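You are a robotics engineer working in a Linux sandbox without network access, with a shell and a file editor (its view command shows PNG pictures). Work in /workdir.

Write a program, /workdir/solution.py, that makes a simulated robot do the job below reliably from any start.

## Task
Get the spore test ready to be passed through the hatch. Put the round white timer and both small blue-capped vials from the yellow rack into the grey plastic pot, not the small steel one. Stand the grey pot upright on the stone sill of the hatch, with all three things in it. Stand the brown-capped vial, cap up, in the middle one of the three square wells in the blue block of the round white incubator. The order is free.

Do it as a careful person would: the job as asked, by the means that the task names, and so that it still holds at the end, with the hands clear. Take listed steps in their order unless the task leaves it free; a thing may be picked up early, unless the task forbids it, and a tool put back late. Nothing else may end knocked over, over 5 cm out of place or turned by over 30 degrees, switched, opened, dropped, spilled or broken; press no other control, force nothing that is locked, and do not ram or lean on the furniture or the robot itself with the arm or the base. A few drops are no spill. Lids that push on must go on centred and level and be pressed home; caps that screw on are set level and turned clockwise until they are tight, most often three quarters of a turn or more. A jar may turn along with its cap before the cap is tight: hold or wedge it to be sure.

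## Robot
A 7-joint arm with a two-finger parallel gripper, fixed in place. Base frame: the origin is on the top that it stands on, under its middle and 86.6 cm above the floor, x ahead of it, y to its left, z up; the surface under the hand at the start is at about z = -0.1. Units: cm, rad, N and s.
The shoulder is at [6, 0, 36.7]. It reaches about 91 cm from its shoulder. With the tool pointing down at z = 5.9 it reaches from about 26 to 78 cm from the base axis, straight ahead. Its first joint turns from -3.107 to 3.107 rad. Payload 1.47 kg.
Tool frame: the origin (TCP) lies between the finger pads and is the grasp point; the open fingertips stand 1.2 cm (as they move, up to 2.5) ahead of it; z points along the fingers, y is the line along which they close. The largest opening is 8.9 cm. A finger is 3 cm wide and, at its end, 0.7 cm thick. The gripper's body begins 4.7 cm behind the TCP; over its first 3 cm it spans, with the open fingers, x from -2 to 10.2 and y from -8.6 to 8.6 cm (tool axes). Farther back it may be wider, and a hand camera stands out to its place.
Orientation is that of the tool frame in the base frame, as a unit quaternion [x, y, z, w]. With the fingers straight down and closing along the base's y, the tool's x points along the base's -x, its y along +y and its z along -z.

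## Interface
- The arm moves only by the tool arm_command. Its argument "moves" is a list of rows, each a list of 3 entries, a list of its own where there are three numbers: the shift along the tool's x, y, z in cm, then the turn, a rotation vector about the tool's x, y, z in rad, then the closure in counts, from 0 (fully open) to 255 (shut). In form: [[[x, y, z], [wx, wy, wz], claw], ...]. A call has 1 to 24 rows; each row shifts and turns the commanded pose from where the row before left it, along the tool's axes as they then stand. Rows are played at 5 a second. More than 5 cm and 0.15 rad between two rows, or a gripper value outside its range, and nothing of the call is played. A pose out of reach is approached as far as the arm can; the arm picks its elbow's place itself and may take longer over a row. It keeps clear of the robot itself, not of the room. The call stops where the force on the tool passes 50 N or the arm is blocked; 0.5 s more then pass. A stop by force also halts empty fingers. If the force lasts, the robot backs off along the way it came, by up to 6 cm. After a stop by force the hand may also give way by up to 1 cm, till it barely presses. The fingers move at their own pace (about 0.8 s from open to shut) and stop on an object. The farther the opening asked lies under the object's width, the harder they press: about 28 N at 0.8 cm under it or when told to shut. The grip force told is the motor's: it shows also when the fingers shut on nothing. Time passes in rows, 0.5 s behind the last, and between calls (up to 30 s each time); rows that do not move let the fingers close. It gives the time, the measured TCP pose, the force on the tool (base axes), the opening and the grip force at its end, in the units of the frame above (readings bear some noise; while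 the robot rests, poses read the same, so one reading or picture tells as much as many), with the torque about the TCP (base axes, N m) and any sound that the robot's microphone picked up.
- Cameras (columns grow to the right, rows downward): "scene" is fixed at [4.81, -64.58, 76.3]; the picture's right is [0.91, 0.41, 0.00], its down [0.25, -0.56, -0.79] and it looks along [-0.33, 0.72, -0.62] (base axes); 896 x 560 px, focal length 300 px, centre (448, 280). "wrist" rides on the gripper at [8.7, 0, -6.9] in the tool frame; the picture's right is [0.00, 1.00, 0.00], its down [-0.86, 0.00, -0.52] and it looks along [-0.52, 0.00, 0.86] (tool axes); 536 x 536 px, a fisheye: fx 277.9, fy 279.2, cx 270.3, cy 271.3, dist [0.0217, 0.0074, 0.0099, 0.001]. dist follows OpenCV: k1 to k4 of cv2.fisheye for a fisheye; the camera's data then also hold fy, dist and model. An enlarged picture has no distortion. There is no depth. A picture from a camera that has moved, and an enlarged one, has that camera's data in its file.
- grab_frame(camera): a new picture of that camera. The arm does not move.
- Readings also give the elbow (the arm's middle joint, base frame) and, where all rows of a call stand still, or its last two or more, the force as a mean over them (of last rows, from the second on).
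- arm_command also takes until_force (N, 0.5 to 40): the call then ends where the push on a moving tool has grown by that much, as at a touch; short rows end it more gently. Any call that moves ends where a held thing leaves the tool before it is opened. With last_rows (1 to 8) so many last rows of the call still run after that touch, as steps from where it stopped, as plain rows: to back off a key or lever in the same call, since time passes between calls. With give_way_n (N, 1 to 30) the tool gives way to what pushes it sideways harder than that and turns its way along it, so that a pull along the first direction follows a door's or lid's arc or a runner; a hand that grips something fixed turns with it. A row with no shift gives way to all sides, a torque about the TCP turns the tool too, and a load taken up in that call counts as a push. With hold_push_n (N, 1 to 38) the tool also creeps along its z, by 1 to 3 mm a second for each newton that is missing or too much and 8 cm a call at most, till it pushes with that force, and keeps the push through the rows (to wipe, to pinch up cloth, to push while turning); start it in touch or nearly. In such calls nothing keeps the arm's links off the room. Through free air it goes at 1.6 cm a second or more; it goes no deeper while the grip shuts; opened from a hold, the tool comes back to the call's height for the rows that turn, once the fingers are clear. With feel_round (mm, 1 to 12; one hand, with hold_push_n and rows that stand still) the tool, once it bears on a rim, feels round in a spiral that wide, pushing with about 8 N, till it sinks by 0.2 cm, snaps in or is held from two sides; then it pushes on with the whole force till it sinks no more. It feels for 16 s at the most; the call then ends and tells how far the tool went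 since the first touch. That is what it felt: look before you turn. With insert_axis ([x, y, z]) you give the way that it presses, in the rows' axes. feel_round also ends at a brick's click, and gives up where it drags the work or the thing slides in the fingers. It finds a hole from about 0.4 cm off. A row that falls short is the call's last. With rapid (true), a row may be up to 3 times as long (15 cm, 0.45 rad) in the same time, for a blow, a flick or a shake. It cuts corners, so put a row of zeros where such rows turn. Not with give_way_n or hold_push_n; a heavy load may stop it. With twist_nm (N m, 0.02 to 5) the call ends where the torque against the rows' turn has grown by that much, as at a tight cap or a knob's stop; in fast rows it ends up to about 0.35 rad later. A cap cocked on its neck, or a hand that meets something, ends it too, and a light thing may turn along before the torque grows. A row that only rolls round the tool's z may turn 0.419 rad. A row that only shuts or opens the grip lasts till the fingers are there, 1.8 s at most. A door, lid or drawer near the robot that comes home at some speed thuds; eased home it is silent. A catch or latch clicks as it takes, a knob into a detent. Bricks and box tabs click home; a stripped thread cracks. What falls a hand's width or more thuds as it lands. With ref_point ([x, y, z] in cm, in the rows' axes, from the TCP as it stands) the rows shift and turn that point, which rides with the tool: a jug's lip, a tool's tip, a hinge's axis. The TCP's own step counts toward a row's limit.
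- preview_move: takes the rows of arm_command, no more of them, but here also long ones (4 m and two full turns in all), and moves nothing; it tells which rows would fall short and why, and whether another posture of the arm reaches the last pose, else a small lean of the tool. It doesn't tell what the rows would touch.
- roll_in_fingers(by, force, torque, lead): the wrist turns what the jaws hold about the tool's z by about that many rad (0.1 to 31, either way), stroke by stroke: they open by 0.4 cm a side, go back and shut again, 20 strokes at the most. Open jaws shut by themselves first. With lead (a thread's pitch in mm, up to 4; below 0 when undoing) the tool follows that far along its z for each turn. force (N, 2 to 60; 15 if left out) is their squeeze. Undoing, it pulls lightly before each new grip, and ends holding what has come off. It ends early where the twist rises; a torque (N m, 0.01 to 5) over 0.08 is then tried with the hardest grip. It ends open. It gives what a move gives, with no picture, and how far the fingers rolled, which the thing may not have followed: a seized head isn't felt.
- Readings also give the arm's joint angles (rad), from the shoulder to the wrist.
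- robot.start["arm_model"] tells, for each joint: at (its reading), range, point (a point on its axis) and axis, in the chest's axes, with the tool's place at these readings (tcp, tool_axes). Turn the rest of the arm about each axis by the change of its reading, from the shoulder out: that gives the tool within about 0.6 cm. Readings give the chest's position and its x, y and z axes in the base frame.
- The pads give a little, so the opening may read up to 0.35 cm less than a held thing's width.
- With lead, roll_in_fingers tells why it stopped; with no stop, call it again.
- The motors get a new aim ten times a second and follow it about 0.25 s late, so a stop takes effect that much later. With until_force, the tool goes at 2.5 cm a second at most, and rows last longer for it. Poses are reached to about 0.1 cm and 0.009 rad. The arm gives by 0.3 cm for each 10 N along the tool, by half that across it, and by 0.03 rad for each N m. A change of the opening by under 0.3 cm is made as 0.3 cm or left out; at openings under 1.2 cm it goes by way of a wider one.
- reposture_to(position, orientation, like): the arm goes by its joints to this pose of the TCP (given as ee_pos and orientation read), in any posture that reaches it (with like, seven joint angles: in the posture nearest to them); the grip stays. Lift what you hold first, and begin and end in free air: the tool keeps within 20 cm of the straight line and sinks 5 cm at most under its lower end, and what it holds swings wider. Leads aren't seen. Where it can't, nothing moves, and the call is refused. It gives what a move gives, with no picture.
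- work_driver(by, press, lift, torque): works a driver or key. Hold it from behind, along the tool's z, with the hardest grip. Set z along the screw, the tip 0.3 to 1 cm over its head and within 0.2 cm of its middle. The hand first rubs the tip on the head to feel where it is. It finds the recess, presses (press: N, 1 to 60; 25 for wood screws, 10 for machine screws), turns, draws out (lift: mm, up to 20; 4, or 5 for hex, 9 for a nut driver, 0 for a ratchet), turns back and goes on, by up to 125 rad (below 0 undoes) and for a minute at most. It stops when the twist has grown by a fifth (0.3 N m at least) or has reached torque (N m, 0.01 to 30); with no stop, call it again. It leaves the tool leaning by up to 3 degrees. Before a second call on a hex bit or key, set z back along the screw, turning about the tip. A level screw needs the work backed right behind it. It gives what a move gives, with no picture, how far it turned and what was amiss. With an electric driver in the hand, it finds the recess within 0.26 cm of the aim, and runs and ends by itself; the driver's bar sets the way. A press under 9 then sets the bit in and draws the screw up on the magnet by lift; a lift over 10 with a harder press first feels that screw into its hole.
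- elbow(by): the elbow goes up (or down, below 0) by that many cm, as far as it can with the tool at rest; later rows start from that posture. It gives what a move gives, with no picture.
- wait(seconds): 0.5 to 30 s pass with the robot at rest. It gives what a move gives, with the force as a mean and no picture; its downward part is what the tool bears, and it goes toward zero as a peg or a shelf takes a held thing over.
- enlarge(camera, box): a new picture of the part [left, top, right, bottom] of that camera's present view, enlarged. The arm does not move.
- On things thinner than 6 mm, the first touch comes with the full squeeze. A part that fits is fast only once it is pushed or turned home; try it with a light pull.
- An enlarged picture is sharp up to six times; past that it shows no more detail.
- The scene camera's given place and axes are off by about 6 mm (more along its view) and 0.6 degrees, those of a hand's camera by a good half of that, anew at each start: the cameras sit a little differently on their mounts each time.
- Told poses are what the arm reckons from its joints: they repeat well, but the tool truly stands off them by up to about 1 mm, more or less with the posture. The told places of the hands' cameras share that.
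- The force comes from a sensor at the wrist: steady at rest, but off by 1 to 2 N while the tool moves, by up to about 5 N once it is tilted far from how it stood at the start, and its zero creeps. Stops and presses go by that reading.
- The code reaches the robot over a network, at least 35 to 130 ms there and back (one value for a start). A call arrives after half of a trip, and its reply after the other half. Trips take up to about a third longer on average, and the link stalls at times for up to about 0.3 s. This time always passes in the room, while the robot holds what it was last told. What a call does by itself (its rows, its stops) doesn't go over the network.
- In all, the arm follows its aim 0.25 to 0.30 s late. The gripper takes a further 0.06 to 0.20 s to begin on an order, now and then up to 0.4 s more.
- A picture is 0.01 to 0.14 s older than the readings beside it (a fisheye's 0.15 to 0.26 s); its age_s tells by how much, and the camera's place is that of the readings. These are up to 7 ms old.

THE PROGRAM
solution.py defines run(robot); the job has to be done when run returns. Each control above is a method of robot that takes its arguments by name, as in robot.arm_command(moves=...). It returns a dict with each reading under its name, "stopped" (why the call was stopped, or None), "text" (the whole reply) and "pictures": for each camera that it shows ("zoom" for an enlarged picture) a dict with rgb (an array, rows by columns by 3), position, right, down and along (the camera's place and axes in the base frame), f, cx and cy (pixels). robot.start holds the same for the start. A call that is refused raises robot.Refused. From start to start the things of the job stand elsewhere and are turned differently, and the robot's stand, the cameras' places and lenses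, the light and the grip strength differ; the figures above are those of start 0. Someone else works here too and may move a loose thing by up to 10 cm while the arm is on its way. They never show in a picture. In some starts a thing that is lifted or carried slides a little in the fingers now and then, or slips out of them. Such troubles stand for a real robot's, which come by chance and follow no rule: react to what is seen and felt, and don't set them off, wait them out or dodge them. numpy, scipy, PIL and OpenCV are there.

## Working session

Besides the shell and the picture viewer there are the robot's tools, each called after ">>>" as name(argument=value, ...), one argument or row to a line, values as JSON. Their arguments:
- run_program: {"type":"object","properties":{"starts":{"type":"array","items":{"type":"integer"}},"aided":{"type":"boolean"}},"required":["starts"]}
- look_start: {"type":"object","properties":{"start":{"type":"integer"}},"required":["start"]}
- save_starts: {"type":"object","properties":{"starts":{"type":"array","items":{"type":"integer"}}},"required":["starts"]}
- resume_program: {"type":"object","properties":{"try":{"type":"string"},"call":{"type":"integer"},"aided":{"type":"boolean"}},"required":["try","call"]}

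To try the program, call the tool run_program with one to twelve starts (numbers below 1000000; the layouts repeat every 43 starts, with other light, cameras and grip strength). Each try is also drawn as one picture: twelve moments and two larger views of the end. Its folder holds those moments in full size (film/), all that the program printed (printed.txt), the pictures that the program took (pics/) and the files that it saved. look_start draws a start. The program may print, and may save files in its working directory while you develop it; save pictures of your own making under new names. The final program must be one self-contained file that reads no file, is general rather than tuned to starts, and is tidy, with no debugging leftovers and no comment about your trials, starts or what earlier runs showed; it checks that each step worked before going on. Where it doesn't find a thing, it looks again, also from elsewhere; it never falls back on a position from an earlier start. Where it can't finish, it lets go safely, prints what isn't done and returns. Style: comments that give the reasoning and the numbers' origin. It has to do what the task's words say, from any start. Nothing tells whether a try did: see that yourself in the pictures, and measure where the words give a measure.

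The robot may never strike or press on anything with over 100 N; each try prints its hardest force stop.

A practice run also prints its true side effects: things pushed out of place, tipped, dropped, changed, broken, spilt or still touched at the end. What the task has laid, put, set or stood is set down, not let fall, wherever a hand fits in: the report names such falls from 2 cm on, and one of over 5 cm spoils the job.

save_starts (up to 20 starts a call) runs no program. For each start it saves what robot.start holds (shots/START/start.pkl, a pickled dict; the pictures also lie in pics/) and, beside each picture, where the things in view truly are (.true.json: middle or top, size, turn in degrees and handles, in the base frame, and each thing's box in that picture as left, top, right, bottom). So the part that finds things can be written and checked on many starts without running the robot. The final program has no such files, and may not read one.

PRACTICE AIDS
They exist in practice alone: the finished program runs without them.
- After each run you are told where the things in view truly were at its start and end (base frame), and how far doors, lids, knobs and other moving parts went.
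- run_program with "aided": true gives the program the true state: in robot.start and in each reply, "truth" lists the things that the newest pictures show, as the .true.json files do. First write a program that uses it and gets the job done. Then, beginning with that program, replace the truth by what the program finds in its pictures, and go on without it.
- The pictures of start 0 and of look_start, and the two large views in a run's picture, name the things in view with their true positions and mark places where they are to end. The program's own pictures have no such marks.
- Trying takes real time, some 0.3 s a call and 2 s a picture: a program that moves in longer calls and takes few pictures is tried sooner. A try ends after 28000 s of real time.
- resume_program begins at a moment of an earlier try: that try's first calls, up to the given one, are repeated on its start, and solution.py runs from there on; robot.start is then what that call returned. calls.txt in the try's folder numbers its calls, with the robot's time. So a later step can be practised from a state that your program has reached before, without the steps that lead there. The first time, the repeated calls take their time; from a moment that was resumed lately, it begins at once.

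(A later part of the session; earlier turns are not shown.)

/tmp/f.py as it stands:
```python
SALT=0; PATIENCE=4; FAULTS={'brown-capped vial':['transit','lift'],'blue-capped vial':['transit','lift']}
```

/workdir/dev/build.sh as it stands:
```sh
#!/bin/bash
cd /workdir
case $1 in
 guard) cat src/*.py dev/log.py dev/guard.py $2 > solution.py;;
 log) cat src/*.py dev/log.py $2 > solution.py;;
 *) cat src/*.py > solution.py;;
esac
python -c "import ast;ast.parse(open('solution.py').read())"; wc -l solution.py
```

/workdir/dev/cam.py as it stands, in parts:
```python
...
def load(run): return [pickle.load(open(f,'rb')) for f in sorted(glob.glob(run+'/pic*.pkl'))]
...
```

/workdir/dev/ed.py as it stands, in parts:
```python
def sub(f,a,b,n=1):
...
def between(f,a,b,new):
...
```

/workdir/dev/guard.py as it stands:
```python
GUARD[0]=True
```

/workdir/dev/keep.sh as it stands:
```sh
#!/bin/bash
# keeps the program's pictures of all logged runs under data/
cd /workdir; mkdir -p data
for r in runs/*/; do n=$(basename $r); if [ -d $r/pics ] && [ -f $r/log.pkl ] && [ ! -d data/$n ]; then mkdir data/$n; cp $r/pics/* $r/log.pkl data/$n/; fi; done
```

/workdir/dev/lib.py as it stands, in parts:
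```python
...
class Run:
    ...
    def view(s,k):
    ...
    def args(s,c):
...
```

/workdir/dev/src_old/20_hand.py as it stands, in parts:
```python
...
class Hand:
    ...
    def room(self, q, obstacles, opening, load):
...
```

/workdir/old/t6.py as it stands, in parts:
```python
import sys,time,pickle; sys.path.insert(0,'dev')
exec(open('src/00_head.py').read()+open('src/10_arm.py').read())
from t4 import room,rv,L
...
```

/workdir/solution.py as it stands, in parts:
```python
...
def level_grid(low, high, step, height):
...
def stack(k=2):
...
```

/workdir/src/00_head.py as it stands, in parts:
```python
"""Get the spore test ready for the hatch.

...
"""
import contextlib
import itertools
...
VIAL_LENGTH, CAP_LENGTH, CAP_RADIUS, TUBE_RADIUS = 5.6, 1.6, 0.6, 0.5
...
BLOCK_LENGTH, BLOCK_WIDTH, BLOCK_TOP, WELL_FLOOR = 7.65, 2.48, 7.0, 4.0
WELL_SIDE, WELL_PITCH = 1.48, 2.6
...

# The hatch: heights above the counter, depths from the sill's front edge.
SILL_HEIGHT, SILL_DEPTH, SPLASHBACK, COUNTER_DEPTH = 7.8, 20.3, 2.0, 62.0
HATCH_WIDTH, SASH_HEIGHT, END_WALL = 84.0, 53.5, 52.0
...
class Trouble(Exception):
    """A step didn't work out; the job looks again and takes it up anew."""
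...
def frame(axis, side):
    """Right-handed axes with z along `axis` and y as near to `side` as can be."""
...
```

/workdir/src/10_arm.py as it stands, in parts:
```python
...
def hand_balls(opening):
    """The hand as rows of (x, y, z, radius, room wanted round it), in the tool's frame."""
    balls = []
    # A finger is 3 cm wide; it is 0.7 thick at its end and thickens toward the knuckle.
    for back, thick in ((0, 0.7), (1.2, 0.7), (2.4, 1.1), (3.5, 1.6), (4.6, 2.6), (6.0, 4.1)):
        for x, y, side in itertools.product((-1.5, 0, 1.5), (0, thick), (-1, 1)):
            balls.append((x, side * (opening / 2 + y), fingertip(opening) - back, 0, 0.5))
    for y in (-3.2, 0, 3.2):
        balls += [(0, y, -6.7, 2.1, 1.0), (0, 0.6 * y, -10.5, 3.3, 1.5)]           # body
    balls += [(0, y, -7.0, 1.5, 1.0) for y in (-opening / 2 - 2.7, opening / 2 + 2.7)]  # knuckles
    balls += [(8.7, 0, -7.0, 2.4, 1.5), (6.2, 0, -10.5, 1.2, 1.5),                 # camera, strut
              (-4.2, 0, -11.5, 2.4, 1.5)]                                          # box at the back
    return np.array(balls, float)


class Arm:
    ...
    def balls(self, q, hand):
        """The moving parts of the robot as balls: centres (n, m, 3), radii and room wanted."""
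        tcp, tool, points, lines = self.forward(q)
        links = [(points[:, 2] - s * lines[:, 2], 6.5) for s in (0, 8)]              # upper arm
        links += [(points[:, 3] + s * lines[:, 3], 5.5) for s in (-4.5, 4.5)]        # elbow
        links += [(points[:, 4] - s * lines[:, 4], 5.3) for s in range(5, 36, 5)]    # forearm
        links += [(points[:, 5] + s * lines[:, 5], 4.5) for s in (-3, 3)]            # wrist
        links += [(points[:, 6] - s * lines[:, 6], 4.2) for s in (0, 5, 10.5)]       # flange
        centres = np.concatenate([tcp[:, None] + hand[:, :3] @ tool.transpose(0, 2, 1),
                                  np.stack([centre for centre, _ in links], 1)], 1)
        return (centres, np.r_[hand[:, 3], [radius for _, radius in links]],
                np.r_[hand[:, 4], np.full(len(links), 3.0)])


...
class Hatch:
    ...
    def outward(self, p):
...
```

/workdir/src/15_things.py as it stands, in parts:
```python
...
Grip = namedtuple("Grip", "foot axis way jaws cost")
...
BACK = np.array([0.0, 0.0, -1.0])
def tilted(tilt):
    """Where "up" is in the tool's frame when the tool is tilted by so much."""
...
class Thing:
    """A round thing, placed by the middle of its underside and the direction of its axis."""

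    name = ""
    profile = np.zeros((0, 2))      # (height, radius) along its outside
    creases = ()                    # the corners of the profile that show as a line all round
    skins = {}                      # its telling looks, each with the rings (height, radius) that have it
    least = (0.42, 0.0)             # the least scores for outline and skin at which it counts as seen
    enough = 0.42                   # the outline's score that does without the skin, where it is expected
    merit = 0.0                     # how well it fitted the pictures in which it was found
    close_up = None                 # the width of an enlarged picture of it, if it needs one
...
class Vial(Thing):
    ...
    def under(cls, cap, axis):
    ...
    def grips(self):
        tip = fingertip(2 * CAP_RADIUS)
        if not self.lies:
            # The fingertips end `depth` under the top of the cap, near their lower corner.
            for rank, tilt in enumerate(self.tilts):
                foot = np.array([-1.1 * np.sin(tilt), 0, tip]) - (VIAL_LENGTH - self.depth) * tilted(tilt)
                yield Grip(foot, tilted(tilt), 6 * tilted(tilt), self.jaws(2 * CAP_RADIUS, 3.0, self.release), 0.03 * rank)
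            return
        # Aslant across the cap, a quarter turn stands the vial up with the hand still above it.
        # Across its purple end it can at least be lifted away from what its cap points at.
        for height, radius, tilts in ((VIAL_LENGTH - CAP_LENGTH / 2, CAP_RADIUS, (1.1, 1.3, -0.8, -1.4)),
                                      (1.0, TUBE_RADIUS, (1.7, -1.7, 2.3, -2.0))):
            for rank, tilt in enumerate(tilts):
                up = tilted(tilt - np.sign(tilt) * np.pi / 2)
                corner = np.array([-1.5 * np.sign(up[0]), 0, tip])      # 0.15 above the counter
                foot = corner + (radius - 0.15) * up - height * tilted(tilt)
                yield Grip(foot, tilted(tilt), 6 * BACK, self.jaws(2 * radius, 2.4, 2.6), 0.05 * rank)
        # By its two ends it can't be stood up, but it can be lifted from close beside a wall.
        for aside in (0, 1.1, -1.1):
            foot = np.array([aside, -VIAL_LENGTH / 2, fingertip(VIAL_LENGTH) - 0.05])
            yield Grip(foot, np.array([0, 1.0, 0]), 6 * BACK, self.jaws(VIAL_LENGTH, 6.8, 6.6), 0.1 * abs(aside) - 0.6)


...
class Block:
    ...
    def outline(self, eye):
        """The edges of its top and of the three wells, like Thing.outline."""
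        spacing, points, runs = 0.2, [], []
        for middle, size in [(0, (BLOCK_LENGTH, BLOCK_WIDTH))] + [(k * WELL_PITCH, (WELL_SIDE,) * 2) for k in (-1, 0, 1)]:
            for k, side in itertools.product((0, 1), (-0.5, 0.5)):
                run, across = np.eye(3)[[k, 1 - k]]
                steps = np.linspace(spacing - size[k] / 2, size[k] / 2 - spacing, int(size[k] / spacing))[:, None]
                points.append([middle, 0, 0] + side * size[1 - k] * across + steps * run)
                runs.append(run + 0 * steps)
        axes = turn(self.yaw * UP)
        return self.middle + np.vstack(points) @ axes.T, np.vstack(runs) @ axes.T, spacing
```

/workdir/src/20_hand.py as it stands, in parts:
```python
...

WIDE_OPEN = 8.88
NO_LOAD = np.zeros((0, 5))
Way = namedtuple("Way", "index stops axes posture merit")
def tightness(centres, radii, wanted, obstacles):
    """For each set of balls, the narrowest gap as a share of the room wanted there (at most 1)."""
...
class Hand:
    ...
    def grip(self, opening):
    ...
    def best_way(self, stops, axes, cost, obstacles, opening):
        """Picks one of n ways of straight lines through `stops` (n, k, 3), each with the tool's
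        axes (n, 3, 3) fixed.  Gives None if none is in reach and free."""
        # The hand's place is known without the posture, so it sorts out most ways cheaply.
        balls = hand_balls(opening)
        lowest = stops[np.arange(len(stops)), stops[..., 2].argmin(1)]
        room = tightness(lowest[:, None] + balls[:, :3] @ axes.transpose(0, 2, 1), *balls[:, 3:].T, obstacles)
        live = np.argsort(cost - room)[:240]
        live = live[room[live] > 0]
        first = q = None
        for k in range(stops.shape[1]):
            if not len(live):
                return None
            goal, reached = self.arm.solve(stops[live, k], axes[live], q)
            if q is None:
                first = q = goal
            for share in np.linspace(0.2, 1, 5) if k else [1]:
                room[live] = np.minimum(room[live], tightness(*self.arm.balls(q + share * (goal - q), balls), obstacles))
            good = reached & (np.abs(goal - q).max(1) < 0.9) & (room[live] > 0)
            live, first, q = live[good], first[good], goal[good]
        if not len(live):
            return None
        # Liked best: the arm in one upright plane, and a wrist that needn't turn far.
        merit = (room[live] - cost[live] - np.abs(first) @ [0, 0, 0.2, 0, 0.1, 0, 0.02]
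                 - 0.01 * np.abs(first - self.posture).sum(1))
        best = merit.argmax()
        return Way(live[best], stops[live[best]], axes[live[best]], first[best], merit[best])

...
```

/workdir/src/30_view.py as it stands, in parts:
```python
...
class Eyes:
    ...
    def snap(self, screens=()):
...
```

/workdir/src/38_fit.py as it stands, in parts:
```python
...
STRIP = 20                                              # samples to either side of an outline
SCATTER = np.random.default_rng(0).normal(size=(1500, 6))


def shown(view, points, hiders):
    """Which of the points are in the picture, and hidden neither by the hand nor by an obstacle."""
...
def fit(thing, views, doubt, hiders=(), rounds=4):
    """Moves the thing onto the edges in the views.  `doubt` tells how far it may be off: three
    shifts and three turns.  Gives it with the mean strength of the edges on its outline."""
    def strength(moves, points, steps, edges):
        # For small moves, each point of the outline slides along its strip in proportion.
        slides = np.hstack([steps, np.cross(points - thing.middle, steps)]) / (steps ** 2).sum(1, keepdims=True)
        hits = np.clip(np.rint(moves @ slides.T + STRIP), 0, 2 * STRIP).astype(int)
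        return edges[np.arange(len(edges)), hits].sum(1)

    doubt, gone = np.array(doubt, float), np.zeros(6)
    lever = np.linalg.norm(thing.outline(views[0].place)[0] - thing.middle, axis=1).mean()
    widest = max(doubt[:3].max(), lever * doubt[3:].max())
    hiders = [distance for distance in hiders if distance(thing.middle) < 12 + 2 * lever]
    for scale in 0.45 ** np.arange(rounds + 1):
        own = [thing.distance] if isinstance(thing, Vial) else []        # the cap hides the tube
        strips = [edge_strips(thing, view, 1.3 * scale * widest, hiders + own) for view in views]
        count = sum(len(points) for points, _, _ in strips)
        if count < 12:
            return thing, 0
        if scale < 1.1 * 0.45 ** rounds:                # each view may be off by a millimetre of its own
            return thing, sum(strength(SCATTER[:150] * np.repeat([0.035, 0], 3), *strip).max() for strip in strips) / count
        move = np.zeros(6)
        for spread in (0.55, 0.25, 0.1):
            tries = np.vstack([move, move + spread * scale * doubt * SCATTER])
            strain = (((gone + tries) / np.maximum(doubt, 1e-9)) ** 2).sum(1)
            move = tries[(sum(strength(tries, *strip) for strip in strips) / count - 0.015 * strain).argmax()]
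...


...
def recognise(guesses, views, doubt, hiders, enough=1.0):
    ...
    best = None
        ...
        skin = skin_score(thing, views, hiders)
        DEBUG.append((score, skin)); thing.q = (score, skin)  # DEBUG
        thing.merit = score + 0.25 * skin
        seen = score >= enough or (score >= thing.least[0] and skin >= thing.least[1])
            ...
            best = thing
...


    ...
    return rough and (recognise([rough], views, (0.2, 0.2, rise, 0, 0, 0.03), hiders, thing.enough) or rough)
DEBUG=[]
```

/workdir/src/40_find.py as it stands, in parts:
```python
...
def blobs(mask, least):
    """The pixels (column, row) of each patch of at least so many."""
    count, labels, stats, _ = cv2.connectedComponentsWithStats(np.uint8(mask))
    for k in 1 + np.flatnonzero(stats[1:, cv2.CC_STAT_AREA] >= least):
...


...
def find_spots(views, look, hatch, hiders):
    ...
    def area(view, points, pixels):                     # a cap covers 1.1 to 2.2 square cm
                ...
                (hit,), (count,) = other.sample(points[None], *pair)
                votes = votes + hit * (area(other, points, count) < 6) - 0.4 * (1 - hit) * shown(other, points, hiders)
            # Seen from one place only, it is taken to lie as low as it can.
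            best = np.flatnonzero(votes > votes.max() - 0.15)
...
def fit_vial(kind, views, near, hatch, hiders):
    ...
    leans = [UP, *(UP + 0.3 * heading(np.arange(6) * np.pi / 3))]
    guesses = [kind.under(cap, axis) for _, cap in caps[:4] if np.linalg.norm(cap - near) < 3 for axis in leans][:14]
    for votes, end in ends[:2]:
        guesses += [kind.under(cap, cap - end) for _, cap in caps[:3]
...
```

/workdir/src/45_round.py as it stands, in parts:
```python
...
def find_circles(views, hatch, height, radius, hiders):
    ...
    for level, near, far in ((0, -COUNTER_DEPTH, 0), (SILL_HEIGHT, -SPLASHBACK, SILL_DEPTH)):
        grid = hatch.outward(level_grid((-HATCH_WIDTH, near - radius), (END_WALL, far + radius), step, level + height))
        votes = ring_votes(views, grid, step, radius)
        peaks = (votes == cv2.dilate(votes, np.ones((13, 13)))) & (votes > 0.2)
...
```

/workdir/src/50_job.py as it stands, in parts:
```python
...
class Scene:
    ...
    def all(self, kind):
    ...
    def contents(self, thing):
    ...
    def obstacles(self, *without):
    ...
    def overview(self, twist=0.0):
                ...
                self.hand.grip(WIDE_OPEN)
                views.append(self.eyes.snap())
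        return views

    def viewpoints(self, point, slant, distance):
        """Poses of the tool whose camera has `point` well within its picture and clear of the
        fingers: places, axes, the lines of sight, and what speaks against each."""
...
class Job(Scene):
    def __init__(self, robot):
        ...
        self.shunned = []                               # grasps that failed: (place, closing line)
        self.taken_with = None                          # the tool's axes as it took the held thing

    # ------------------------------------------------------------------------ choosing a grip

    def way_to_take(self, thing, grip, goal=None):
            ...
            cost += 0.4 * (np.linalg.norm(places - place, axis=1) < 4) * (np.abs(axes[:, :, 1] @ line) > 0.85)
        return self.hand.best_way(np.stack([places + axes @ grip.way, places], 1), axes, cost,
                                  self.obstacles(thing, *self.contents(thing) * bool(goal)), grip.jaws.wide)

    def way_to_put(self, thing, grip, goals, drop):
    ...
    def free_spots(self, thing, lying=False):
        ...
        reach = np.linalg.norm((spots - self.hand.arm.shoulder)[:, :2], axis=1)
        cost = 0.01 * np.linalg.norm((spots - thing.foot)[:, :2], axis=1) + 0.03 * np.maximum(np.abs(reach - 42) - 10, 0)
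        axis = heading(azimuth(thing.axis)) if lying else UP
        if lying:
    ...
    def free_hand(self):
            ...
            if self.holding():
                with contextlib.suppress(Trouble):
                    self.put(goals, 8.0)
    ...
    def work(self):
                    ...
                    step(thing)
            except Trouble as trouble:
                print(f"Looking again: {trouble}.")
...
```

```bash
cd /workdir && python - <<'E'
import json,glob
for f in sorted(glob.glob('shots/18/pics/*scene*.true.json'))[:1]:
    d=json.load(open(f))
    for t in (d if isinstance(d,list) else d.get('things',d)):
        if 'sill' in str(t) or 'well' in str(t): print(t)
E
echo "SALT=1; PATIENCE=4; FAULTS={'timer':['tip','transit'],'blue-capped vial':['transit','down']}" > /tmp/f.py; dev/build.sh log "/tmp/f.py dev/inject.py"
```

```text
{'name': 'hatch sill', 'top': [12.1, 49.5, 7.7], 'size': [72.0, 14.0], 'yaw': 0.0}
{'name': 'incubator middle well', 'top': [87.2, 15.9, 3.9], 'size': [1.5, 1.5], 'yaw': 0.0}
1814 solution.py
```

>>> run_program(
  starts=[3,9,22,27,33,38],
)

```text
start 3: the program ran to its end; ended at 639 s after 361 calls; force stops 0; side effects: none; picture: runs/026_start3/film.png
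truly, at the start (base frame, cm): kitchen timer middle [22.2, -7.7, 1.1], turned -133.0 degrees; drip pot middle [52.7, 10.4, 2.4], turned -5.0 degrees; blue-capped control spore vial middle [58.4, -7.5, 2.8], turned 2.0 degrees; blue-capped processed spore vial middle [62.6, -7.4, 2.8], turned 2.0 degrees; brown-capped processed spore vial middle [54.2, -7.6, 2.8], turned 2.0 degrees; incubator middle well top [90.1, 9.4, 3.4], turned 2.0 degrees; dial middle [22.2, -7.7, 4.1], turned to 0.0 degrees (shut 0.0, open 355.0); vial rack middle [60.5, -7.4, 0.9], turned 2.0 degrees
truly, at the end (base frame, cm): drip pot middle [35.9, 41.1, 10.2], turned -14.0 degrees; hatch sill top [14.2, 41.3, 7.2], turned 2.0 degrees; brown-capped processed spore vial middle [90.0, 9.3, 6.2], turned 20.0 degrees; incubator middle well top [90.1, 9.4, 3.4], turned 2.0 degrees; vial rack middle [60.5, -7.4, 0.9], turned 2.0 degrees; gallipot middle [66.9, 16.7, 1.6], turned 2.0 degrees
truly, parts that move: dial turns from 0 (shut) to 355 (open) degrees: 0 at the start, 0 to 0.8 on the way, 0.8 at the end; sealer jaw turns from 0 (shut) to 36 (open) degrees: 36 at the start, 36 to 36 on the way, 36 at the end
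faults {'timer': 'transit', 'blue-capped vial': 'down'}
INJECT timer transit! at [31.65 -7.55 11.68] call 118
Looking again: injected.
brown 1.16 dz-0.03; timer 6.16 dz8.04; timer 6.21 dz0.01; timer 6.21 dz0.34; blue- 1.19 dz0.15; blue- 1.24 dz0.70; grey  0.65 dz-0.23; end t 638.5 calls 361 pics 81 cpu 96

start 9: the program ran to its end; ended at 1080 s after 658 calls; force stops 0; side effects: none; picture: runs/026_start9/film.png
truly, at the start (base frame, cm): kitchen timer middle [24.2, -6.1, 1.6], turned 7.0 degrees; drip pot middle [35.0, 3.4, 2.9], turned -64.0 degrees; blue-capped control spore vial middle [38.6, -33.8, 3.3], turned -44.0 degrees; blue-capped processed spore vial middle [41.6, -36.7, 3.3], turned -44.0 degrees; hatch sill top [42.1, 32.0, 7.7], turned -44.0 degrees; brown-capped processed spore vial middle [35.5, -30.9, 3.3], turned -44.0 degrees; incubator middle well top [72.8, -44.4, 3.9], turned -44.0 degrees; dial middle [24.2, -6.1, 4.6], turned to 0.0 degrees (shut 0.0, open 355.0); hatch right bolt middle [62.7, -3.2, 57.1], slid to 0.0 (shut 0.0, open 4.0)
truly, at the end (base frame, cm): drip pot middle [57.9, 15.8, 10.7], turned -112.0 degrees; blue-capped control spore vial middle [59.4, 12.7, 10.9], turned 16.0 degrees; hatch sill top [42.1, 32.0, 7.7], turned -44.0 degrees; brown-capped processed spore vial middle [72.8, -44.4, 6.7], turned -29.0 degrees; incubator middle well top [72.8, -44.4, 3.9], turned -44.0 degrees; vial rack middle [40.1, -35.2, 1.4], turned -44.0 degrees; gallipot middle [61.7, -22.7, 2.1], turned -44.0 degrees
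truly, parts that move: dial turns from 0 (shut) to 355 (open) degrees: 0 at the start, 0 to 0.4 on the way, 0.4 at the end; hatch right bolt slides from 0 (shut) to 40 (open) mm: 0 at the start, 0 to 0 on the way, 0 at the end
faults {'timer': 'transit', 'blue-capped vial': 'transit'}
INJECT timer transit! at [26.92 -5.56 11.39] call 118
Looking again: injected.
INJECT blue-capped vial transit! at [ 45.82 -22.94  14.93] call 239
Looking again: injected.
   [reposture_to] call 323 t=524.4 the held thing left the tool; the commanded pose i [-1.4, -1.3, -0.2] []
Looking again: a move didn't get there (the held thing left the tool; the commanded pose is now the measured one).
   [reposture_to] call 407 t=667.4 the held thing left the tool; the commanded pose i [0.0, -1.6, -1.1] []
Looking again: a move didn't get there (the held thing left the tool; the commanded pose is now the measured one).
brown 1.23 dz-0.21; timer 6.16 dz7.22; timer 6.12 dz0.30; blue- 1.23 dz7.65; blue- 1.23 dz7.47; blue- 1.23 dz8.17; blue- 5.61 dz0.07; blue- 1.17 dz0.10; blue- 1.23 dz0.17; blue- 1.17 dz-0.05; blue- 1.23 dz0.64; grey  0.88 dz-0.02; end t 1080.3 calls 658 pics 150 cpu 151

start 22: the program ran to its end; ended at 935 s after 552 calls; force stops 0; side effects: none; picture: runs/026_start22/film.png
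truly, at the start (base frame, cm): kitchen timer middle [19.2, -28.7, 1.7], turned 0.0 degrees; drip pot middle [38.3, -26.7, 3.0], turned 126.0 degrees; blue-capped control spore vial middle [32.3, -45.0, 3.3], turned -51.0 degrees; blue-capped processed spore vial middle [35.0, -48.3, 3.3], turned -51.0 degrees; hatch sill top [44.5, 19.7, 7.7], turned -51.0 degrees; brown-capped processed spore vial middle [29.7, -41.7, 3.3], turned -51.0 degrees; incubator middle well top [64.9, -60.0, 3.9], turned -51.0 degrees; gallipot middle [56.7, -37.1, 2.2], turned -51.0 degrees; dial middle [19.2, -28.7, 4.7], turned to 0.0 degrees (shut 0.0, open 355.0); vial rack middle [33.7, -46.7, 1.4], turned -51.0 degrees
truly, at the end (base frame, cm): kitchen timer middle [57.8, 3.0, 9.9], turned -140.0 degrees; drip pot middle [58.3, 1.7, 10.8], turned 90.0 degrees; blue-capped control spore vial middle [60.6, 0.2, 9.4], turned 147.0 degrees; hatch sill top [44.5, 19.7, 7.7], turned -51.0 degrees; brown-capped processed spore vial middle [64.9, -60.0, 6.7], turned -21.0 degrees; incubator middle well top [64.9, -60.0, 3.9], turned -51.0 degrees; vial rack middle [33.7, -46.7, 1.4], turned -51.0 degrees; gallipot middle [56.7, -37.1, 2.2], turned -51.0 degrees
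truly, parts that move: dial turns from 0 (shut) to 355 (open) degrees: 0 at the start, 0 to 0.1 on the way, 0 at the end; sealer jaw turns from 0 (shut) to 36 (open) degrees: 36 at the start, 36 to 36 on the way, 36 at the end
faults {'timer': 'transit', 'blue-capped vial': 'transit'}
INJECT timer transit! at [ 33.98 -28.16  12.4 ] call 122
Looking again: injected.
INJECT blue-capped vial transit! at [ 33.22 -42.86  14.  ] call 265
Looking again: injected.
Looking again: the blue-capped vial isn't where it was.
brown 1.25 dz-0.04; timer 6.17 dz8.15; timer 6.11 dz-0.09; timer 6.17 dz0.22; blue- 1.25 dz6.69; blue- 1.25 dz0.10; blue- 5.61 dz-0.08; blue- 1.16 dz-0.12; blue- 1.25 dz0.55; grey  0.69 dz0.58; end t 935.0 calls 552 pics 125 cpu 153

start 27: the program ran to its end; ended at 817 s after 466 calls; force stops 0; side effects: none; picture: runs/026_start27/film.png
truly, at the start (base frame, cm): kitchen timer middle [18.9, -16.8, 1.5], turned -147.0 degrees; drip pot middle [52.1, -19.2, 2.8], turned -130.0 degrees; blue-capped control spore vial middle [36.5, -44.2, 3.2], turned -44.0 degrees; blue-capped processed spore vial middle [39.6, -47.1, 3.2], turned -44.0 degrees; hatch sill top [40.3, 21.6, 7.6], turned -44.0 degrees; brown-capped processed spore vial middle [33.5, -41.2, 3.2], turned -44.0 degrees; incubator middle well top [70.7, -54.9, 3.8], turned -44.0 degrees; dial middle [18.9, -16.8, 4.6], turned to 0.0 degrees (shut 0.0, open 355.0); gallipot middle [59.7, -33.2, 2.0], turned -44.0 degrees
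truly, at the end (base frame, cm): kitchen timer middle [55.2, 7.0, 9.7], turned 1.0 degrees; drip pot middle [55.8, 5.7, 10.6], turned -158.0 degrees; blue-capped processed spore vial middle [58.7, 4.7, 8.6], turned -22.0 degrees; hatch sill top [40.3, 21.6, 7.6], turned -44.0 degrees; brown-capped processed spore vial middle [70.7, -54.9, 6.6], turned -22.0 degrees; incubator middle well top [70.7, -54.9, 3.8], turned -44.0 degrees; vial rack middle [38.0, -45.6, 1.3], turned -44.0 degrees; gallipot middle [59.7, -33.2, 2.0], turned -44.0 degrees
truly, parts that move: dial turns from 0 (shut) to 355 (open) degrees: 0 at the start, 0 to 0.4 on the way, 0.4 at the end; sealer jaw turns from 0 (shut) to 36 (open) degrees: 36 at the start, 36 to 36 on the way, 36 at the end
faults {'timer': 'transit', 'blue-capped vial': 'transit'}
INJECT timer transit! at [ 25.04 -20.56  11.63] call 121
Looking again: injected.
INJECT blue-capped vial transit! at [ 43.47 -37.88  14.26] call 284
Looking again: injected.
brown 1.16 dz-0.02; timer 6.19 dz7.48; timer 6.19 dz-0.23; timer 6.12 dz0.01; timer 6.19 dz0.25; blue- 1.19 dz6.96; blue- 1.16 dz0.18; blue- 1.19 dz0.43; grey  0.27 dz-0.19; end t 817.1 calls 466 pics 105 cpu 132

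start 33: the program ran to its end; ended at 771 s after 452 calls; force stops 0; side effects: none; picture: runs/026_start33/film.png
truly, at the start (base frame, cm): kitchen timer middle [18.3, -27.8, 1.7], turned -36.0 degrees; drip pot middle [34.2, -12.4, 3.0], turned 8.0 degrees; blue-capped control spore vial middle [39.2, -37.7, 3.4], turned -41.0 degrees; blue-capped processed spore vial middle [42.3, -40.5, 3.4], turned -41.0 degrees; hatch sill top [39.9, 28.1, 7.8], turned -41.0 degrees; brown-capped processed spore vial middle [36.0, -35.0, 3.4], turned -41.0 degrees; incubator middle well top [73.8, -46.9, 4.0], turned -41.0 degrees; dial middle [18.3, -27.8, 4.7], turned to 0.0 degrees (shut 0.0, open 355.0); vial rack middle [40.7, -39.1, 1.5], turned -41.0 degrees
truly, at the end (base frame, cm): kitchen timer middle [55.0, 14.1, 9.9], turned 147.0 degrees; drip pot middle [56.1, 13.1, 10.8], turned 0.0 degrees; blue-capped processed spore vial middle [58.8, 14.1, 8.7], turned 18.0 degrees; hatch sill top [39.9, 28.1, 7.8], turned -41.0 degrees; brown-capped processed spore vial middle [73.8, -46.9, 6.8], turned -26.0 degrees; incubator middle well top [73.8, -46.9, 4.0], turned -41.0 degrees; vial rack middle [40.7, -39.1, 1.5], turned -41.0 degrees; gallipot middle [61.8, -25.7, 2.2], turned -41.0 degrees
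truly, parts that move: dial turns from 0 (shut) to 355 (open) degrees: 0 at the start, 0 to 0.1 on the way, 0 at the end; sealer jaw turns from 0 (shut) to 36 (open) degrees: 36 at the start, 36 to 36 on the way, 36 at the end
faults {'timer': 'tip', 'blue-capped vial': 'down'}
INJECT timer tip! at [ 18.95 -28.96  11.87] call 122
Looking again: injected.
   [arm_command] call 266 t=483.3 stopped in row 6: the held thing left the tool; th [0.0, 0.4, -0.3] []
Looking again: lifting the blue-capped vial failed (stopped in row 6: the held thing left the tool; the commanded pose is now the measured one).
brown 1.25 dz-0.07; timer 6.16 dz11.34; timer 6.21 dz-0.03; timer 6.16 dz0.30; dz6.65; blue- 1.25 dz0.19; blue- 1.25 dz0.68; grey  0.77 dz-0.03; end t 770.7 calls 452 pics 102 cpu 119

start 38: the program ran to its end; ended at 545 s after 338 calls; force stops 0; side effects: none; picture: runs/026_start38/film.png
truly, at the start (base frame, cm): kitchen timer middle [21.5, -5.2, 0.8], turned -134.0 degrees; drip pot middle [37.5, 1.8, 2.1], turned 148.0 degrees; blue-capped control spore vial middle [36.6, -32.2, 2.5], turned -44.0 degrees; blue-capped processed spore vial middle [39.6, -35.1, 2.5], turned -44.0 degrees; hatch sill top [40.4, 33.6, 6.9], turned -44.0 degrees; brown-capped processed spore vial middle [33.6, -29.3, 2.5], turned -44.0 degrees; incubator middle well top [70.8, -43.0, 3.1], turned -44.0 degrees; dial middle [21.5, -5.2, 3.9], turned to 0.0 degrees (shut 0.0, open 355.0); vial rack middle [38.1, -33.7, 0.6], turned -44.0 degrees; gallipot middle [59.8, -21.2, 1.3], turned -44.0 degrees
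truly, at the end (base frame, cm): drip pot middle [56.1, 17.7, 9.9], turned 142.0 degrees; blue-capped control spore vial middle [53.0, 14.6, 10.1], turned -36.0 degrees; hatch sill top [40.4, 33.6, 6.9], turned -44.0 degrees; brown-capped processed spore vial middle [70.7, -43.0, 5.9], turned -29.0 degrees; incubator middle well top [70.8, -43.0, 3.1], turned -44.0 degrees; vial rack middle [38.1, -33.7, 0.6], turned -44.0 degrees; gallipot middle [59.8, -21.2, 1.3], turned -44.0 degrees
truly, parts that move: dial turns from 0 (shut) to 355 (open) degrees: 0 at the start, 0 to 0 on the way, 0 at the end
faults {'timer': 'transit', 'blue-capped vial': 'down'}
INJECT timer transit! at [31.12 -2.96 11.33] call 119
Looking again: injected.
brown 1.23 dz-0.16; timer 6.12 dz7.71; timer 6.19 dz0.22; blue- 1.23 dz0.05; blue- 1.23 dz0.12; grey  0.29 dz-0.10; end t 545.0 calls 338 pics 78 cpu 67
```

```bash
cd /workdir && dev/keep.sh; python - <<'E'
import pickle,numpy as np,glob
np.set_printoptions(precision=2,suppress=True,linewidth=200)
for r,ns in (('026_start9',(323,407)),('025_start11',(338,)),('026_start33',(266,))):
    L=pickle.load(open(f'data/{r}/log.pkl','rb'))
    for n in ns:
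        print(r,n)
        for m in L['moves']:
            if n-7<=m['n']<=n and 'ee_pos' in m: print('  ',m['n'],m['name'],m['ee_pos'],m['opening'],m['ft_force'],m['clock'],(m['stopped'] or '')[:30])
        for c in L['calls']:
            if n-14<=c['n']<=n: print('   ',c['n'],c['name'],c['result'][1:] if c['result'][0]=='obj' else c['result'])
E
```

```text
026_start9 323
   316 arm_command [38.43, -33.79, 13.32] 2.97 [0.0, -0.6, -0.3] 514.2 
   317 arm_command [38.54, -33.75, 7.33] 2.97 [-0.3, -0.8, -0.4] 517.2 
   318 wait [38.52, -33.74, 7.34] 2.97 [-0.3, -0.8, -0.3] 518.3 
   320 arm_command [38.52, -33.74, 7.34] 1.23 [-0.3, -0.7, -0.4] 520.3 
   321 arm_command [38.44, -33.79, 7.9] 1.23 [-0.1, -0.5, -0.6] 521.1 
   322 arm_command [38.46, -33.76, 13.92] 1.23 [-0.1, -0.7, -0.7] 522.9 
   323 reposture_to [43.44, -19.92, 14.79] 0.64 [-1.4, -1.3, -0.2] 524.4 the held thing left the tool; 
    310 fit_vial ('BlueVial', {'foot': array([ 45.83, -23.12,  -0.27]), 'axis': array([0., 0., 1.]), 'q': (np.float32(0.70383626), np.float32(1.0)), 'merit': np.float32(0.95383626)})
    315 find_near ('BlueVial', {'foot': array([ 38.46, -33.77,   0.33]), 'axis': array([0., 0., 1.]), 'q': (np.float32(0.5605197), np.float32(1.0)), 'merit': np.float32(0.8105197)})
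    319 find_near ('BlueVial', {'foot': array([ 38.45, -33.72,   0.33]), 'axis': array([0., 0., 1.]), 'q': (np.float32(0.5004592), np.float32(1.0)), 'merit': np.float32(0.7504592)})
026_start9 407
   400 arm_command [45.67, -23.06, 12.7] 2.97 [0.0, -0.7, -0.5] 657.0 
   401 arm_command [45.69, -23.04, 6.71] 2.97 [-0.1, -0.8, -0.5] 660.0 
   402 wait [45.68, -23.04, 6.72] 2.97 [-0.1, -0.7, -0.7] 661.0 
   404 arm_command [45.68, -23.04, 6.71] 1.23 [-0.2, -0.7, -0.5] 663.2 
   405 arm_command [45.72, -23.08, 7.27] 1.23 [0.0, -0.7, -0.8] 664.0 
   406 arm_command [45.7, -23.04, 13.32] 1.23 [0.0, -0.6, -0.9] 665.7 
   407 reposture_to [41.0, 0.54, 14.86] 0.59 [0.0, -1.6, -1.1] 667.4 the held thing left the tool; 
    394 fit_vial ('BlueVial', {'foot': array([ 45.77, -23.09,  -0.25]), 'axis': array([0., 0., 1.]), 'q': (np.float32(0.7127466), np.float32(1.0)), 'merit': np.float32(0.9627466)})
    399 find_near ('BlueVial', {'foot': array([ 45.71, -23.05,  -0.38]), 'axis': array([0., 0., 1.]), 'q': (np.float32(0.63546276), np.float32(1.0)), 'merit': np.float32(0.88546276)})
    403 find_near ('BlueVial', {'foot': array([ 45.68, -23.05,  -0.34]), 'axis': array([0., 0., 1.]), 'q': (np.float32(0.6424266), np.float32(1.0)), 'merit': np.float32(0.8924266)})
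025_start11 338
   331 arm_command [37.05, -41.74, 12.48] 2.96 [-1.2, 0.0, 0.1] 588.1 
   332 arm_command [37.05, -41.77, 6.55] 2.96 [-1.0, 0.4, 0.0] 591.1 
   333 wait [37.02, -41.75, 6.55] 2.96 [-1.0, 0.2, 0.3] 592.2 
   335 arm_command [37.02, -41.75, 6.55] 1.18 [-0.9, 0.4, 0.4] 594.2 
   336 arm_command [37.01, -41.71, 7.06] 1.18 [-0.9, -0.2, 0.2] 595.0 
   337 arm_command [37.05, -41.74, 13.15] 1.18 [-1.0, 0.2, 0.3] 596.8 
   338 reposture_to [38.36, -30.14, 14.31] 0.57 [-0.4, 1.1, 0.3] 598.3 the held thing left the tool; 
    326 find_near ('Timer', {'foot': array([ 32.67, -15.68,  -0.4 ]), 'axis': array([0., 0., 1.]), 'q': (np.float32(0.6793377), np.float32(1.0)), 'merit': np.float32(0.9293377)})
    330 find_near ('BlueVial', {'foot': array([ 37.03, -41.77,  -0.65]), 'axis': array([0., 0., 1.]), 'q': (np.float32(0.58243465), np.float32(1.0)), 'merit': np.float32(0.83243465)})
    334 find_near ('BlueVial', {'foot': array([ 36.99, -41.78,  -0.53]), 'axis': array([0., 0., 1.]), 'q': (np.float32(0.50614226), np.float32(1.0)), 'merit': np.float32(0.75614226)})
026_start33 266
   260 arm_command [39.15, -37.72, 13.45] 3.01 [0.1, 0.4, 0.0] 474.7 
   261 arm_command [39.12, -37.74, 7.44] 3.01 [0.1, 0.2, -0.2] 477.7 
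   262 wait [39.12, -37.74, 7.46] 3.01 [0.1, 0.3, -0.2] 478.8 
   264 arm_command [39.12, -37.74, 7.46] 1.25 [0.0, 0.4, -0.2] 480.8 
   265 arm_command [39.09, -37.71, 8.01] 1.25 [0.0, 0.2, -0.5] 481.6 
   266 arm_command [39.05, -37.78, 14.09] 0.61 [0.0, 0.4, -0.3] 483.3 stopped in row 6: the held thi
    255 find_near ('Timer', {'foot': array([ 33.11, -11.71,   0.49]), 'axis': array([0., 0., 1.]), 'q': (np.float32(0.68463266), np.float32(1.0)), 'merit': np.float32(0.93463266)})
    259 find_near ('BlueVial', {'foot': array([ 39.09, -37.74,   0.41]), 'axis': array([0., 0., 1.]), 'q': (np.float32(0.5807958), np.float32(1.0)), 'merit': np.float32(0.8307958)})
    263 find_near ('BlueVial', {'foot': array([ 39.09, -37.74,   0.46]), 'axis': array([0., 0., 1.]), 'q': (np.float32(0.5091864), np.float32(1.0)), 'merit': np.float32(0.7591864)})
```

```bash
cd /workdir && python - <<'E'
import pickle,numpy as np,glob,collections
np.set_printoptions(precision=2,suppress=True,linewidth=200)
tot=collections.Counter(); sl=collections.Counter()
for f in sorted(glob.glob('data/*/log.pkl')):
    try: L=pickle.load(open(f,'rb')); M=[m for m in L['moves'] if 'ee_pos' in m]
    except Exception as e: continue
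    for a,b in zip(M,M[1:]):
        if b['name']=='arm_command' and len(b['args']['moves'])==1 and not np.any(b['args']['moves'][0][0]) and b['opening']<a['opening']-0.3:
            ask=8.88*(1-b['args']['moves'][0][2]/255)
            if b['opening']>ask+0.2:
                kind='timer' if b['opening']>5.9 else 'pot' if ask<0.1 else 'vial'; tot[kind]+=1; t0=b['clock']; z0=b['ee_pos'][2]
        if b['stopped'] and 'left the tool' in b['stopped']:
            sl[kind]+=1; print(f.split('/')[1],b['n'],kind,b['name'],'dt %.1f dz %.1f'%(b['clock']-t0,b['ee_pos'][2]-z0))
print(tot,sl)
E
```

```text
021_start61 106 timer arm_command dt 2.2 dz 5.0
021_start66 187 timer reposture_to dt 5.9 dz 7.9
023_start6 215 timer reposture_to dt 4.1 dz 7.0
024_start13 263 timer arm_command dt 3.3 dz 6.6
024_start53 263 timer arm_command dt 3.1 dz 4.4
024_start6 232 vial arm_command dt 2.7 dz 6.6
025_start11 338 vial reposture_to dt 4.1 dz 7.8
026_start33 266 vial arm_command dt 2.5 dz 6.6
026_start9 323 vial reposture_to dt 4.1 dz 7.4
026_start9 407 vial reposture_to dt 4.2 dz 8.1
Counter({'vial': 202, 'timer': 64, 'pot': 51}) Counter({'timer': 5, 'vial': 5})
```

```bash
cd /workdir && cp -r src /tmp/src_backup_$(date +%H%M) && cat src/*.py > /tmp/all.py && python - <<'E'
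import ast,collections,re
src=open('/tmp/all.py').read(); t=ast.parse(src)
words=collections.Counter(re.findall(r'[A-Za-z_]\w*',re.sub(r'""".*?"""|#[^\n]*','',src,flags=re.S)))
defs=set()
for n in ast.walk(t):
    if isinstance(n,(ast.FunctionDef,ast.ClassDef)): defs.add(n.name)
    if isinstance(n,ast.Name) and isinstance(n.ctx,ast.Store): defs.add(n.id)
    if isinstance(n,ast.Attribute) and isinstance(n.ctx,ast.Store): defs.add(n.attr)
    if isinstance(n,ast.alias): defs.add(n.asname or n.name)
print('once:',[d for d in defs if words[d]<2])
for f in ast.walk(t):
    if isinstance(f,ast.FunctionDef):
        st={n.id for n in ast.walk(f) if isinstance(n,ast.Name) and isinstance(n.ctx,ast.Store)}|{a.arg for a in f.args.args}
        ld={n.id for n in ast.walk(f) if isinstance(n,ast.Name) and isinstance(n.ctx,ast.Load)}
        u=st-ld-{'_','self','cls'}
        if u: print(f.name,u)
for i,l in enumerate(src.split('\n'),1):
    if len(l)>116: print(i,len(l),l.strip()[:70])
E
cat dev/ed.py
```

```text
once: []
blobs {'count'}
skin_points {'eye'}
skin_points {'eye', 'look'}
outline {'eye'}
353 123 yield Grip(foot, tilted(tilt), 6 * tilted(tilt), self.jaws(2 * CAP_RAD
367 119 yield Grip(foot, np.array([0, 1.0, 0]), 6 * BACK, self.jaws(VIAL_LENGT
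501 122 for middle, size in [(0, (BLOCK_LENGTH, BLOCK_WIDTH))] + [(k * WELL_PI
594 121 room[live] = np.minimum(room[live], tightness(*self.arm.balls(q + shar
977 123 return thing, sum(strength(SCATTER[:150] * np.repeat([0.035, 0], 3), *
1090 119 votes = votes + hit * (area(other, points, count) < 6) - 0.4 * (1 - hi
1108 117 guesses = [kind.under(cap, axis) for _, cap in caps[:4] if np.linalg.n
1154 119 grid = hatch.outward(level_grid((-HATCH_WIDTH, near - radius), (END_WA
1569 121 cost = 0.01 * np.linalg.norm((spots - thing.foot)[:, :2], axis=1) + 0.
def sub(f,a,b,n=1):
    p='/workdir/'+(f if '/' in f else 'src/'+f); s=open(p).read(); assert s.count(a)==n,(f,s.count(a),a[:60]); open(p,'w').write(s.replace(a,b))
def between(f,a,b,new):
    p='/workdir/'+(f if '/' in f else 'src/'+f); s=open(p).read(); i=s.index(a); j=s.index(b,i+1) if b else len(s); open(p,'w').write(s[:i]+new+s[j:])
```

```bash
cd /workdir && python - <<'E'
import sys; sys.path.insert(0,'dev')
from ed import *
between('00_head.py','"""Get the spore','import contextlib','''"""Get the spore test ready to be passed through the hatch.

The brown-capped vial goes into the incubator's middle well, the timer and both blue-capped vials
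go into the grey pot, and the pot then goes onto the sill.

The program works in rounds.  A round begins with a survey by the hand's camera, which finds the
hatch and every thing afresh; what is left to do follows from that alone.  A thing is looked at
again before it is gripped, is lowered until it is felt to touch, and is looked at once more when
the fingers have left it.  Whatever goes wrong (a thing was moved, a grip missed, a thing slipped)
ends the round, and the next one takes things as they then are.  The job is done when a survey
finds nothing left to do.

All lengths are in cm and all angles in rad, in the robot's base frame.
"""
''')
sub('00_head.py',"# The hatch: heights above the counter, depths from the sill's front edge.",
    "# The hatch, measured likewise: heights above the counter, depths from the sill's front edge.")
sub('38_fit.py',"        DEBUG.append((score, skin)); thing.q = (score, skin)  # DEBUG\n","")
sub('38_fit.py',"DEBUG=[]\n","")
sub('38_fit.py',"""            return thing, sum(strength(SCATTER[:150] * np.repeat([0.035, 0], 3), *strip).max() for strip in strips) / count
""","""            nudges = SCATTER[:150] * np.repeat([0.035, 0], 3)
            return thing, sum(strength(nudges, *strip).max() for strip in strips) / count
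""")
sub('38_fit.py',"SCATTER = np.random.default_rng(0).normal(size=(1500, 6))\n","SCATTER = np.random.default_rng(0).normal(size=(1500, 6))   # shifts and turns to try\n")
sub('10_arm.py','''    """The hand as rows of (x, y, z, radius, room wanted round it), in the tool's frame."""''',
 '''    """The hand as rows of (x, y, z, radius, room wanted round it), in the tool's frame.  What the
    robot's data don't tell of its shape is measured in the cameras' pictures of it."""''')
sub('10_arm.py','''        """The moving parts of the robot as balls: centres (n, m, 3), radii and room wanted."""''',
 '''        """The moving parts of the robot as balls that cover it in the scene camera's picture:
        centres (n, m, 3), radii and room wanted."""''')
sub('15_things.py',"""                yield Grip(foot, tilted(tilt), 6 * tilted(tilt), self.jaws(2 * CAP_RADIUS, 3.0, self.release), 0.03 * rank)
""","""                yield Grip(foot, tilted(tilt), 6 * tilted(tilt), jaws, 0.03 * rank)
""")
sub('15_things.py',"""            # The fingertips end `depth` under the top of the cap, near their lower corner.
""","""            # The fingertips end `depth` under the top of the cap, near their lower corner.
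            jaws = self.jaws(2 * CAP_RADIUS, 3.0, self.release)
""")
sub('15_things.py',"""        for aside in (0, 1.1, -1.1):
""","""        jaws = self.jaws(VIAL_LENGTH, 6.8, 6.6)
        for aside in (0, 1.1, -1.1):
""")
sub('15_things.py',"6 * BACK, self.jaws(VIAL_LENGTH, 6.8, 6.6), 0.1","6 * BACK, jaws, 0.1")
sub('15_things.py',"""        for middle, size in [(0, (BLOCK_LENGTH, BLOCK_WIDTH))] + [(k * WELL_PITCH, (WELL_SIDE,) * 2) for k in (-1, 0, 1)]:
""","""        wells = [(k * WELL_PITCH, (WELL_SIDE, WELL_SIDE)) for k in (-1, 0, 1)]
        for middle, size in [(0, (BLOCK_LENGTH, BLOCK_WIDTH))] + wells:
""")
sub('15_things.py','''    """A round thing, placed by the middle of its underside and the direction of its axis."""
''','''    """A round thing, placed by the middle of its underside and the direction of its axis.  Scores
    run from 0 to 1; an outline laid onto the bare stone gets about 0.3 from the speckle alone."""
''')
sub('20_hand.py',"""                room[live] = np.minimum(room[live], tightness(*self.arm.balls(q + share * (goal - q), balls), obstacles))
""","""                body = self.arm.balls(q + share * (goal - q), balls)
                room[live] = np.minimum(room[live], tightness(*body, obstacles))
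""")
sub('20_hand.py',"WIDE_OPEN = 8.88\n","WIDE_OPEN = 8.88                                        # the opening at a closure of 0 counts\n")
sub('40_find.py',"    count, labels, stats, _ =","    _, labels, stats, _ =")
sub('40_find.py',"""                votes = votes + hit * (area(other, points, count) < 6) - 0.4 * (1 - hit) * shown(other, points, hiders)
""","""                miss = (1 - hit) * shown(other, points, hiders)
                votes = votes + hit * (area(other, points, count) < 6) - 0.4 * miss
""")
sub('40_find.py',"""    guesses = [kind.under(cap, axis) for _, cap in caps[:4] if np.linalg.norm(cap - near) < 3 for axis in leans][:14]
""","""    nearby = [cap for _, cap in caps[:4] if np.linalg.norm(cap - near) < 3]
    guesses = [kind.under(cap, axis) for cap in nearby[:2] for axis in leans]
""")
sub('45_round.py',"""        grid = hatch.outward(level_grid((-HATCH_WIDTH, near - radius), (END_WALL, far + radius), step, level + height))
""","""        low, high = (-HATCH_WIDTH, near - radius), (END_WALL, far + radius)
        grid = hatch.outward(level_grid(low, high, step, level + height))
""")
sub('50_job.py',"""        cost = 0.01 * np.linalg.norm((spots - thing.foot)[:, :2], axis=1) + 0.03 * np.maximum(np.abs(reach - 42) - 10, 0)
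""","""        awkward = np.abs(reach - np.clip(reach, 32, 52))
        cost = 0.01 * np.linalg.norm((spots - thing.foot)[:, :2], axis=1) + 0.03 * awkward
""")
sub('50_job.py',"""        return self.hand.best_way(np.stack([places + axes @ grip.way, places], 1), axes, cost,
                                  self.obstacles(thing, *self.contents(thing) * bool(goal)), grip.jaws.wide)
""","""        gone = [thing] + (self.contents(thing) if goal else [])
        return self.hand.best_way(np.stack([places + axes @ grip.way, places], 1), axes, cost,
                                  self.obstacles(*gone), grip.jaws.wide)
""")
sub('50_job.py',"            except Trouble as trouble:","            except (Trouble, self.robot.Refused) as trouble:")
E
dev/build.sh; grep -n -i -E "debug|start [0-9]|trial|earlier|tried" solution.py; awk 'length>116' solution.py; sed -n 1,60p dev/lib.py
```

```text
1702 solution.py
import sys,os,glob,json,pickle,time,copy
os.chdir('/workdir')
for _f in sorted(glob.glob('src/*.py')): exec(compile(open(_f).read(),_f,'exec'))
np.set_printoptions(precision=2,suppress=True,linewidth=180)
LAY=pickle.load(open('dev/layouts.pkl','rb'))
BLUE=['blue-capped control spore vial','blue-capped processed spore vial']; BROWN='brown-capped processed spore vial'
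NAMES={'grey pot':['drip pot'],'timer':['kitchen timer'],'steel pot':['gallipot'],'blue-capped vial':BLUE,'brown-capped vial':[BROWN],'incubator':['incubator middle well']}
SHORT={BLUE[0]:'ctl',BLUE[1]:'blu',BROWN:'brn','drip pot':'pot','kitchen timer':'tim','gallipot':'stl','incubator middle well':'blk'}
def start(i): return pickle.load(open(f'shots/{i}/start.pkl','rb'))
def picture(png):
    P=json.load(open(png[:-4]+'.json')); P['rgb']=np.ascontiguousarray(cv2.imread(png)[...,::-1]); return P
def sheet(ims,cols,out='dev/m1.png',scale=1.0):
    ims=[np.dstack([i]*3) if i.ndim==2 else i for i in ims]
    h=max(i.shape[0] for i in ims); w=max(i.shape[1] for i in ims); rows=(len(ims)+cols-1)//cols
    M=np.zeros((rows*h,cols*w,3),np.uint8)
    for k,i in enumerate(ims): M[k//cols*h:k//cols*h+i.shape[0],k%cols*w:k%cols*w+i.shape[1]]=np.clip(i,0,255)
    if scale!=1: M=cv2.resize(M,None,fx=scale,fy=scale,interpolation=cv2.INTER_AREA if scale<1 else cv2.INTER_CUBIC)
    cv2.imwrite(out,M[...,::-1])
RUNS=sorted(glob.glob('data/*'))
class Run:
    def __init__(s,d):
        if not os.path.isdir(d): d=glob.glob('data/*'+d)[-1]
        s.dir=d; s.name=os.path.basename(d).replace('start',''); L=pickle.load(open(d+'/log.pkl','rb')); s.moves=L.get('moves'); s.pics,s.calls,s.fix=L['pics'],L['calls'],L['fix']
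        s.files=sorted(f for f in glob.glob(d+'/*.png') if not os.path.basename(f).startswith('000')); s.cache={}; s.hatch=s.de(L['hatch'])
        s.files.sort(key=lambda f:int(os.path.basename(f).split('_')[0]))
    def view(s,k):
        if k not in s.cache:
            p=s.pics[k]; place,axes=p['pose']
            v=s.cache[k]=View(picture(s.files[k]),s.fix,[place+x@axes.T for x in hand_screens(p['opening'])]+p['screens']); v.index=k
        return s.cache[k]
    def de(s,o):
        t=o[0]
        if t=='view':
            v=s.view(o[1]); v.place,v.axes=o[2],o[3]; return v
        if t=='type': return globals()[o[1]]
        if t=='obj':
            x=object.__new__(globals()[o[1]]); vars(x).update(copy.deepcopy(o[2])); return x
        if t=='list': return [s.de(x) for x in o[1]]
        if t=='dist': return s.de(o[1]).distance
        if t=='closure':
            c=o[1]
            if 'top' in c: return post(c['top'],c['radius'])
            return lambda p: corner_distance(np.abs((p-c['origin'])@c['axes']-c['middle'])-c['half'])
        return o[1]
    def args(s,c):
        if len(s.cache)>30: s.cache.clear()
        return [s.de(a) for a in c['args']]
def tru(T,kind,n):
    t=T[n]
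    if kind is Block: return Block(np.array(t['top'],float),np.radians(t['yaw']))
    c=np.array(t['centre'],float)
    if kind is Timer and 'dial' in T and t['tilt']>8:
        a=unit(T['dial']['centre']-c); return kind(c-1.75*a,a)
    if issubclass(kind,Vial):
        a=heading(np.radians(t['yaw'])) if t['tilt']>70 else UP; return kind(c-2.8*a,a)
    c[2]=t['foot_top_z'][0]; return kind(c)
def nearest(T,kind,p):
    c=[(n,tru(T,kind,n)) for n in NAMES[kind.name] if n in T]
    return min(c,key=lambda x:np.linalg.norm(x[1].middle-p)) if c else (None,None)
def crop(v,middle,size,out=400,pts=None,cols=None,img=None,text=None):
```

```bash
cd /workdir && python - <<'E'
import sys; sys.path.insert(0,'dev')
from ed import *
sub('50_job.py',"""                views.append(self.eyes.snap())
        return views
""","""                views.append(self.eyes.snap())
        if not views:
            raise Trouble("there is no free way to any place to look from")
        return views
""")
sub('50_job.py',"""        self.taken_with = None                          # the tool's axes as it took the held thing
""","""        self.taken_with = None                          # the tool's axes as it took the held thing
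        self.failures = Trouble, robot.Refused
""")
sub('50_job.py',"except (Trouble, self.robot.Refused) as trouble:","except self.failures as trouble:")
sub('50_job.py',"contextlib.suppress(Trouble)","contextlib.suppress(*self.failures)",2)
E
cat > /tmp/bare.py <<'E'
exec(open('/workdir/dev/lib.py').read())
for name in ('026_start3','026_start27','021_start64'):
    R=Run(name); views=[R.view(k) for k in range(6)]; out=[]
    for kind in Timer,Pot,BlueVial:
        for p in ((-12,-56,0),(30,-52,0)):
            out.append(fit(kind(R.hatch.outward(p)),views,(0.7,0.7,0.4,0,0,0))[1])
    print(name,np.array(out))
E
OMP_NUM_THREADS=1 python /tmp/bare.py
```

```text
026_start3 [0.24 0.3  0.2  0.25 0.28 0.39]
026_start27 [0.25 0.29 0.19 0.28 0.28 0.37]
021_start64 [0.21 0.28 0.2  0.28 0.21 0.37]
```

```bash
cd /workdir && dev/build.sh && md5sum solution.py && tail -5 solution.py
```

```text
1705 solution.py
fe9e6a60809bd4b19ba81efde09a02bb  solution.py
        self.report()


def run(robot):
    Job(robot).work()
```

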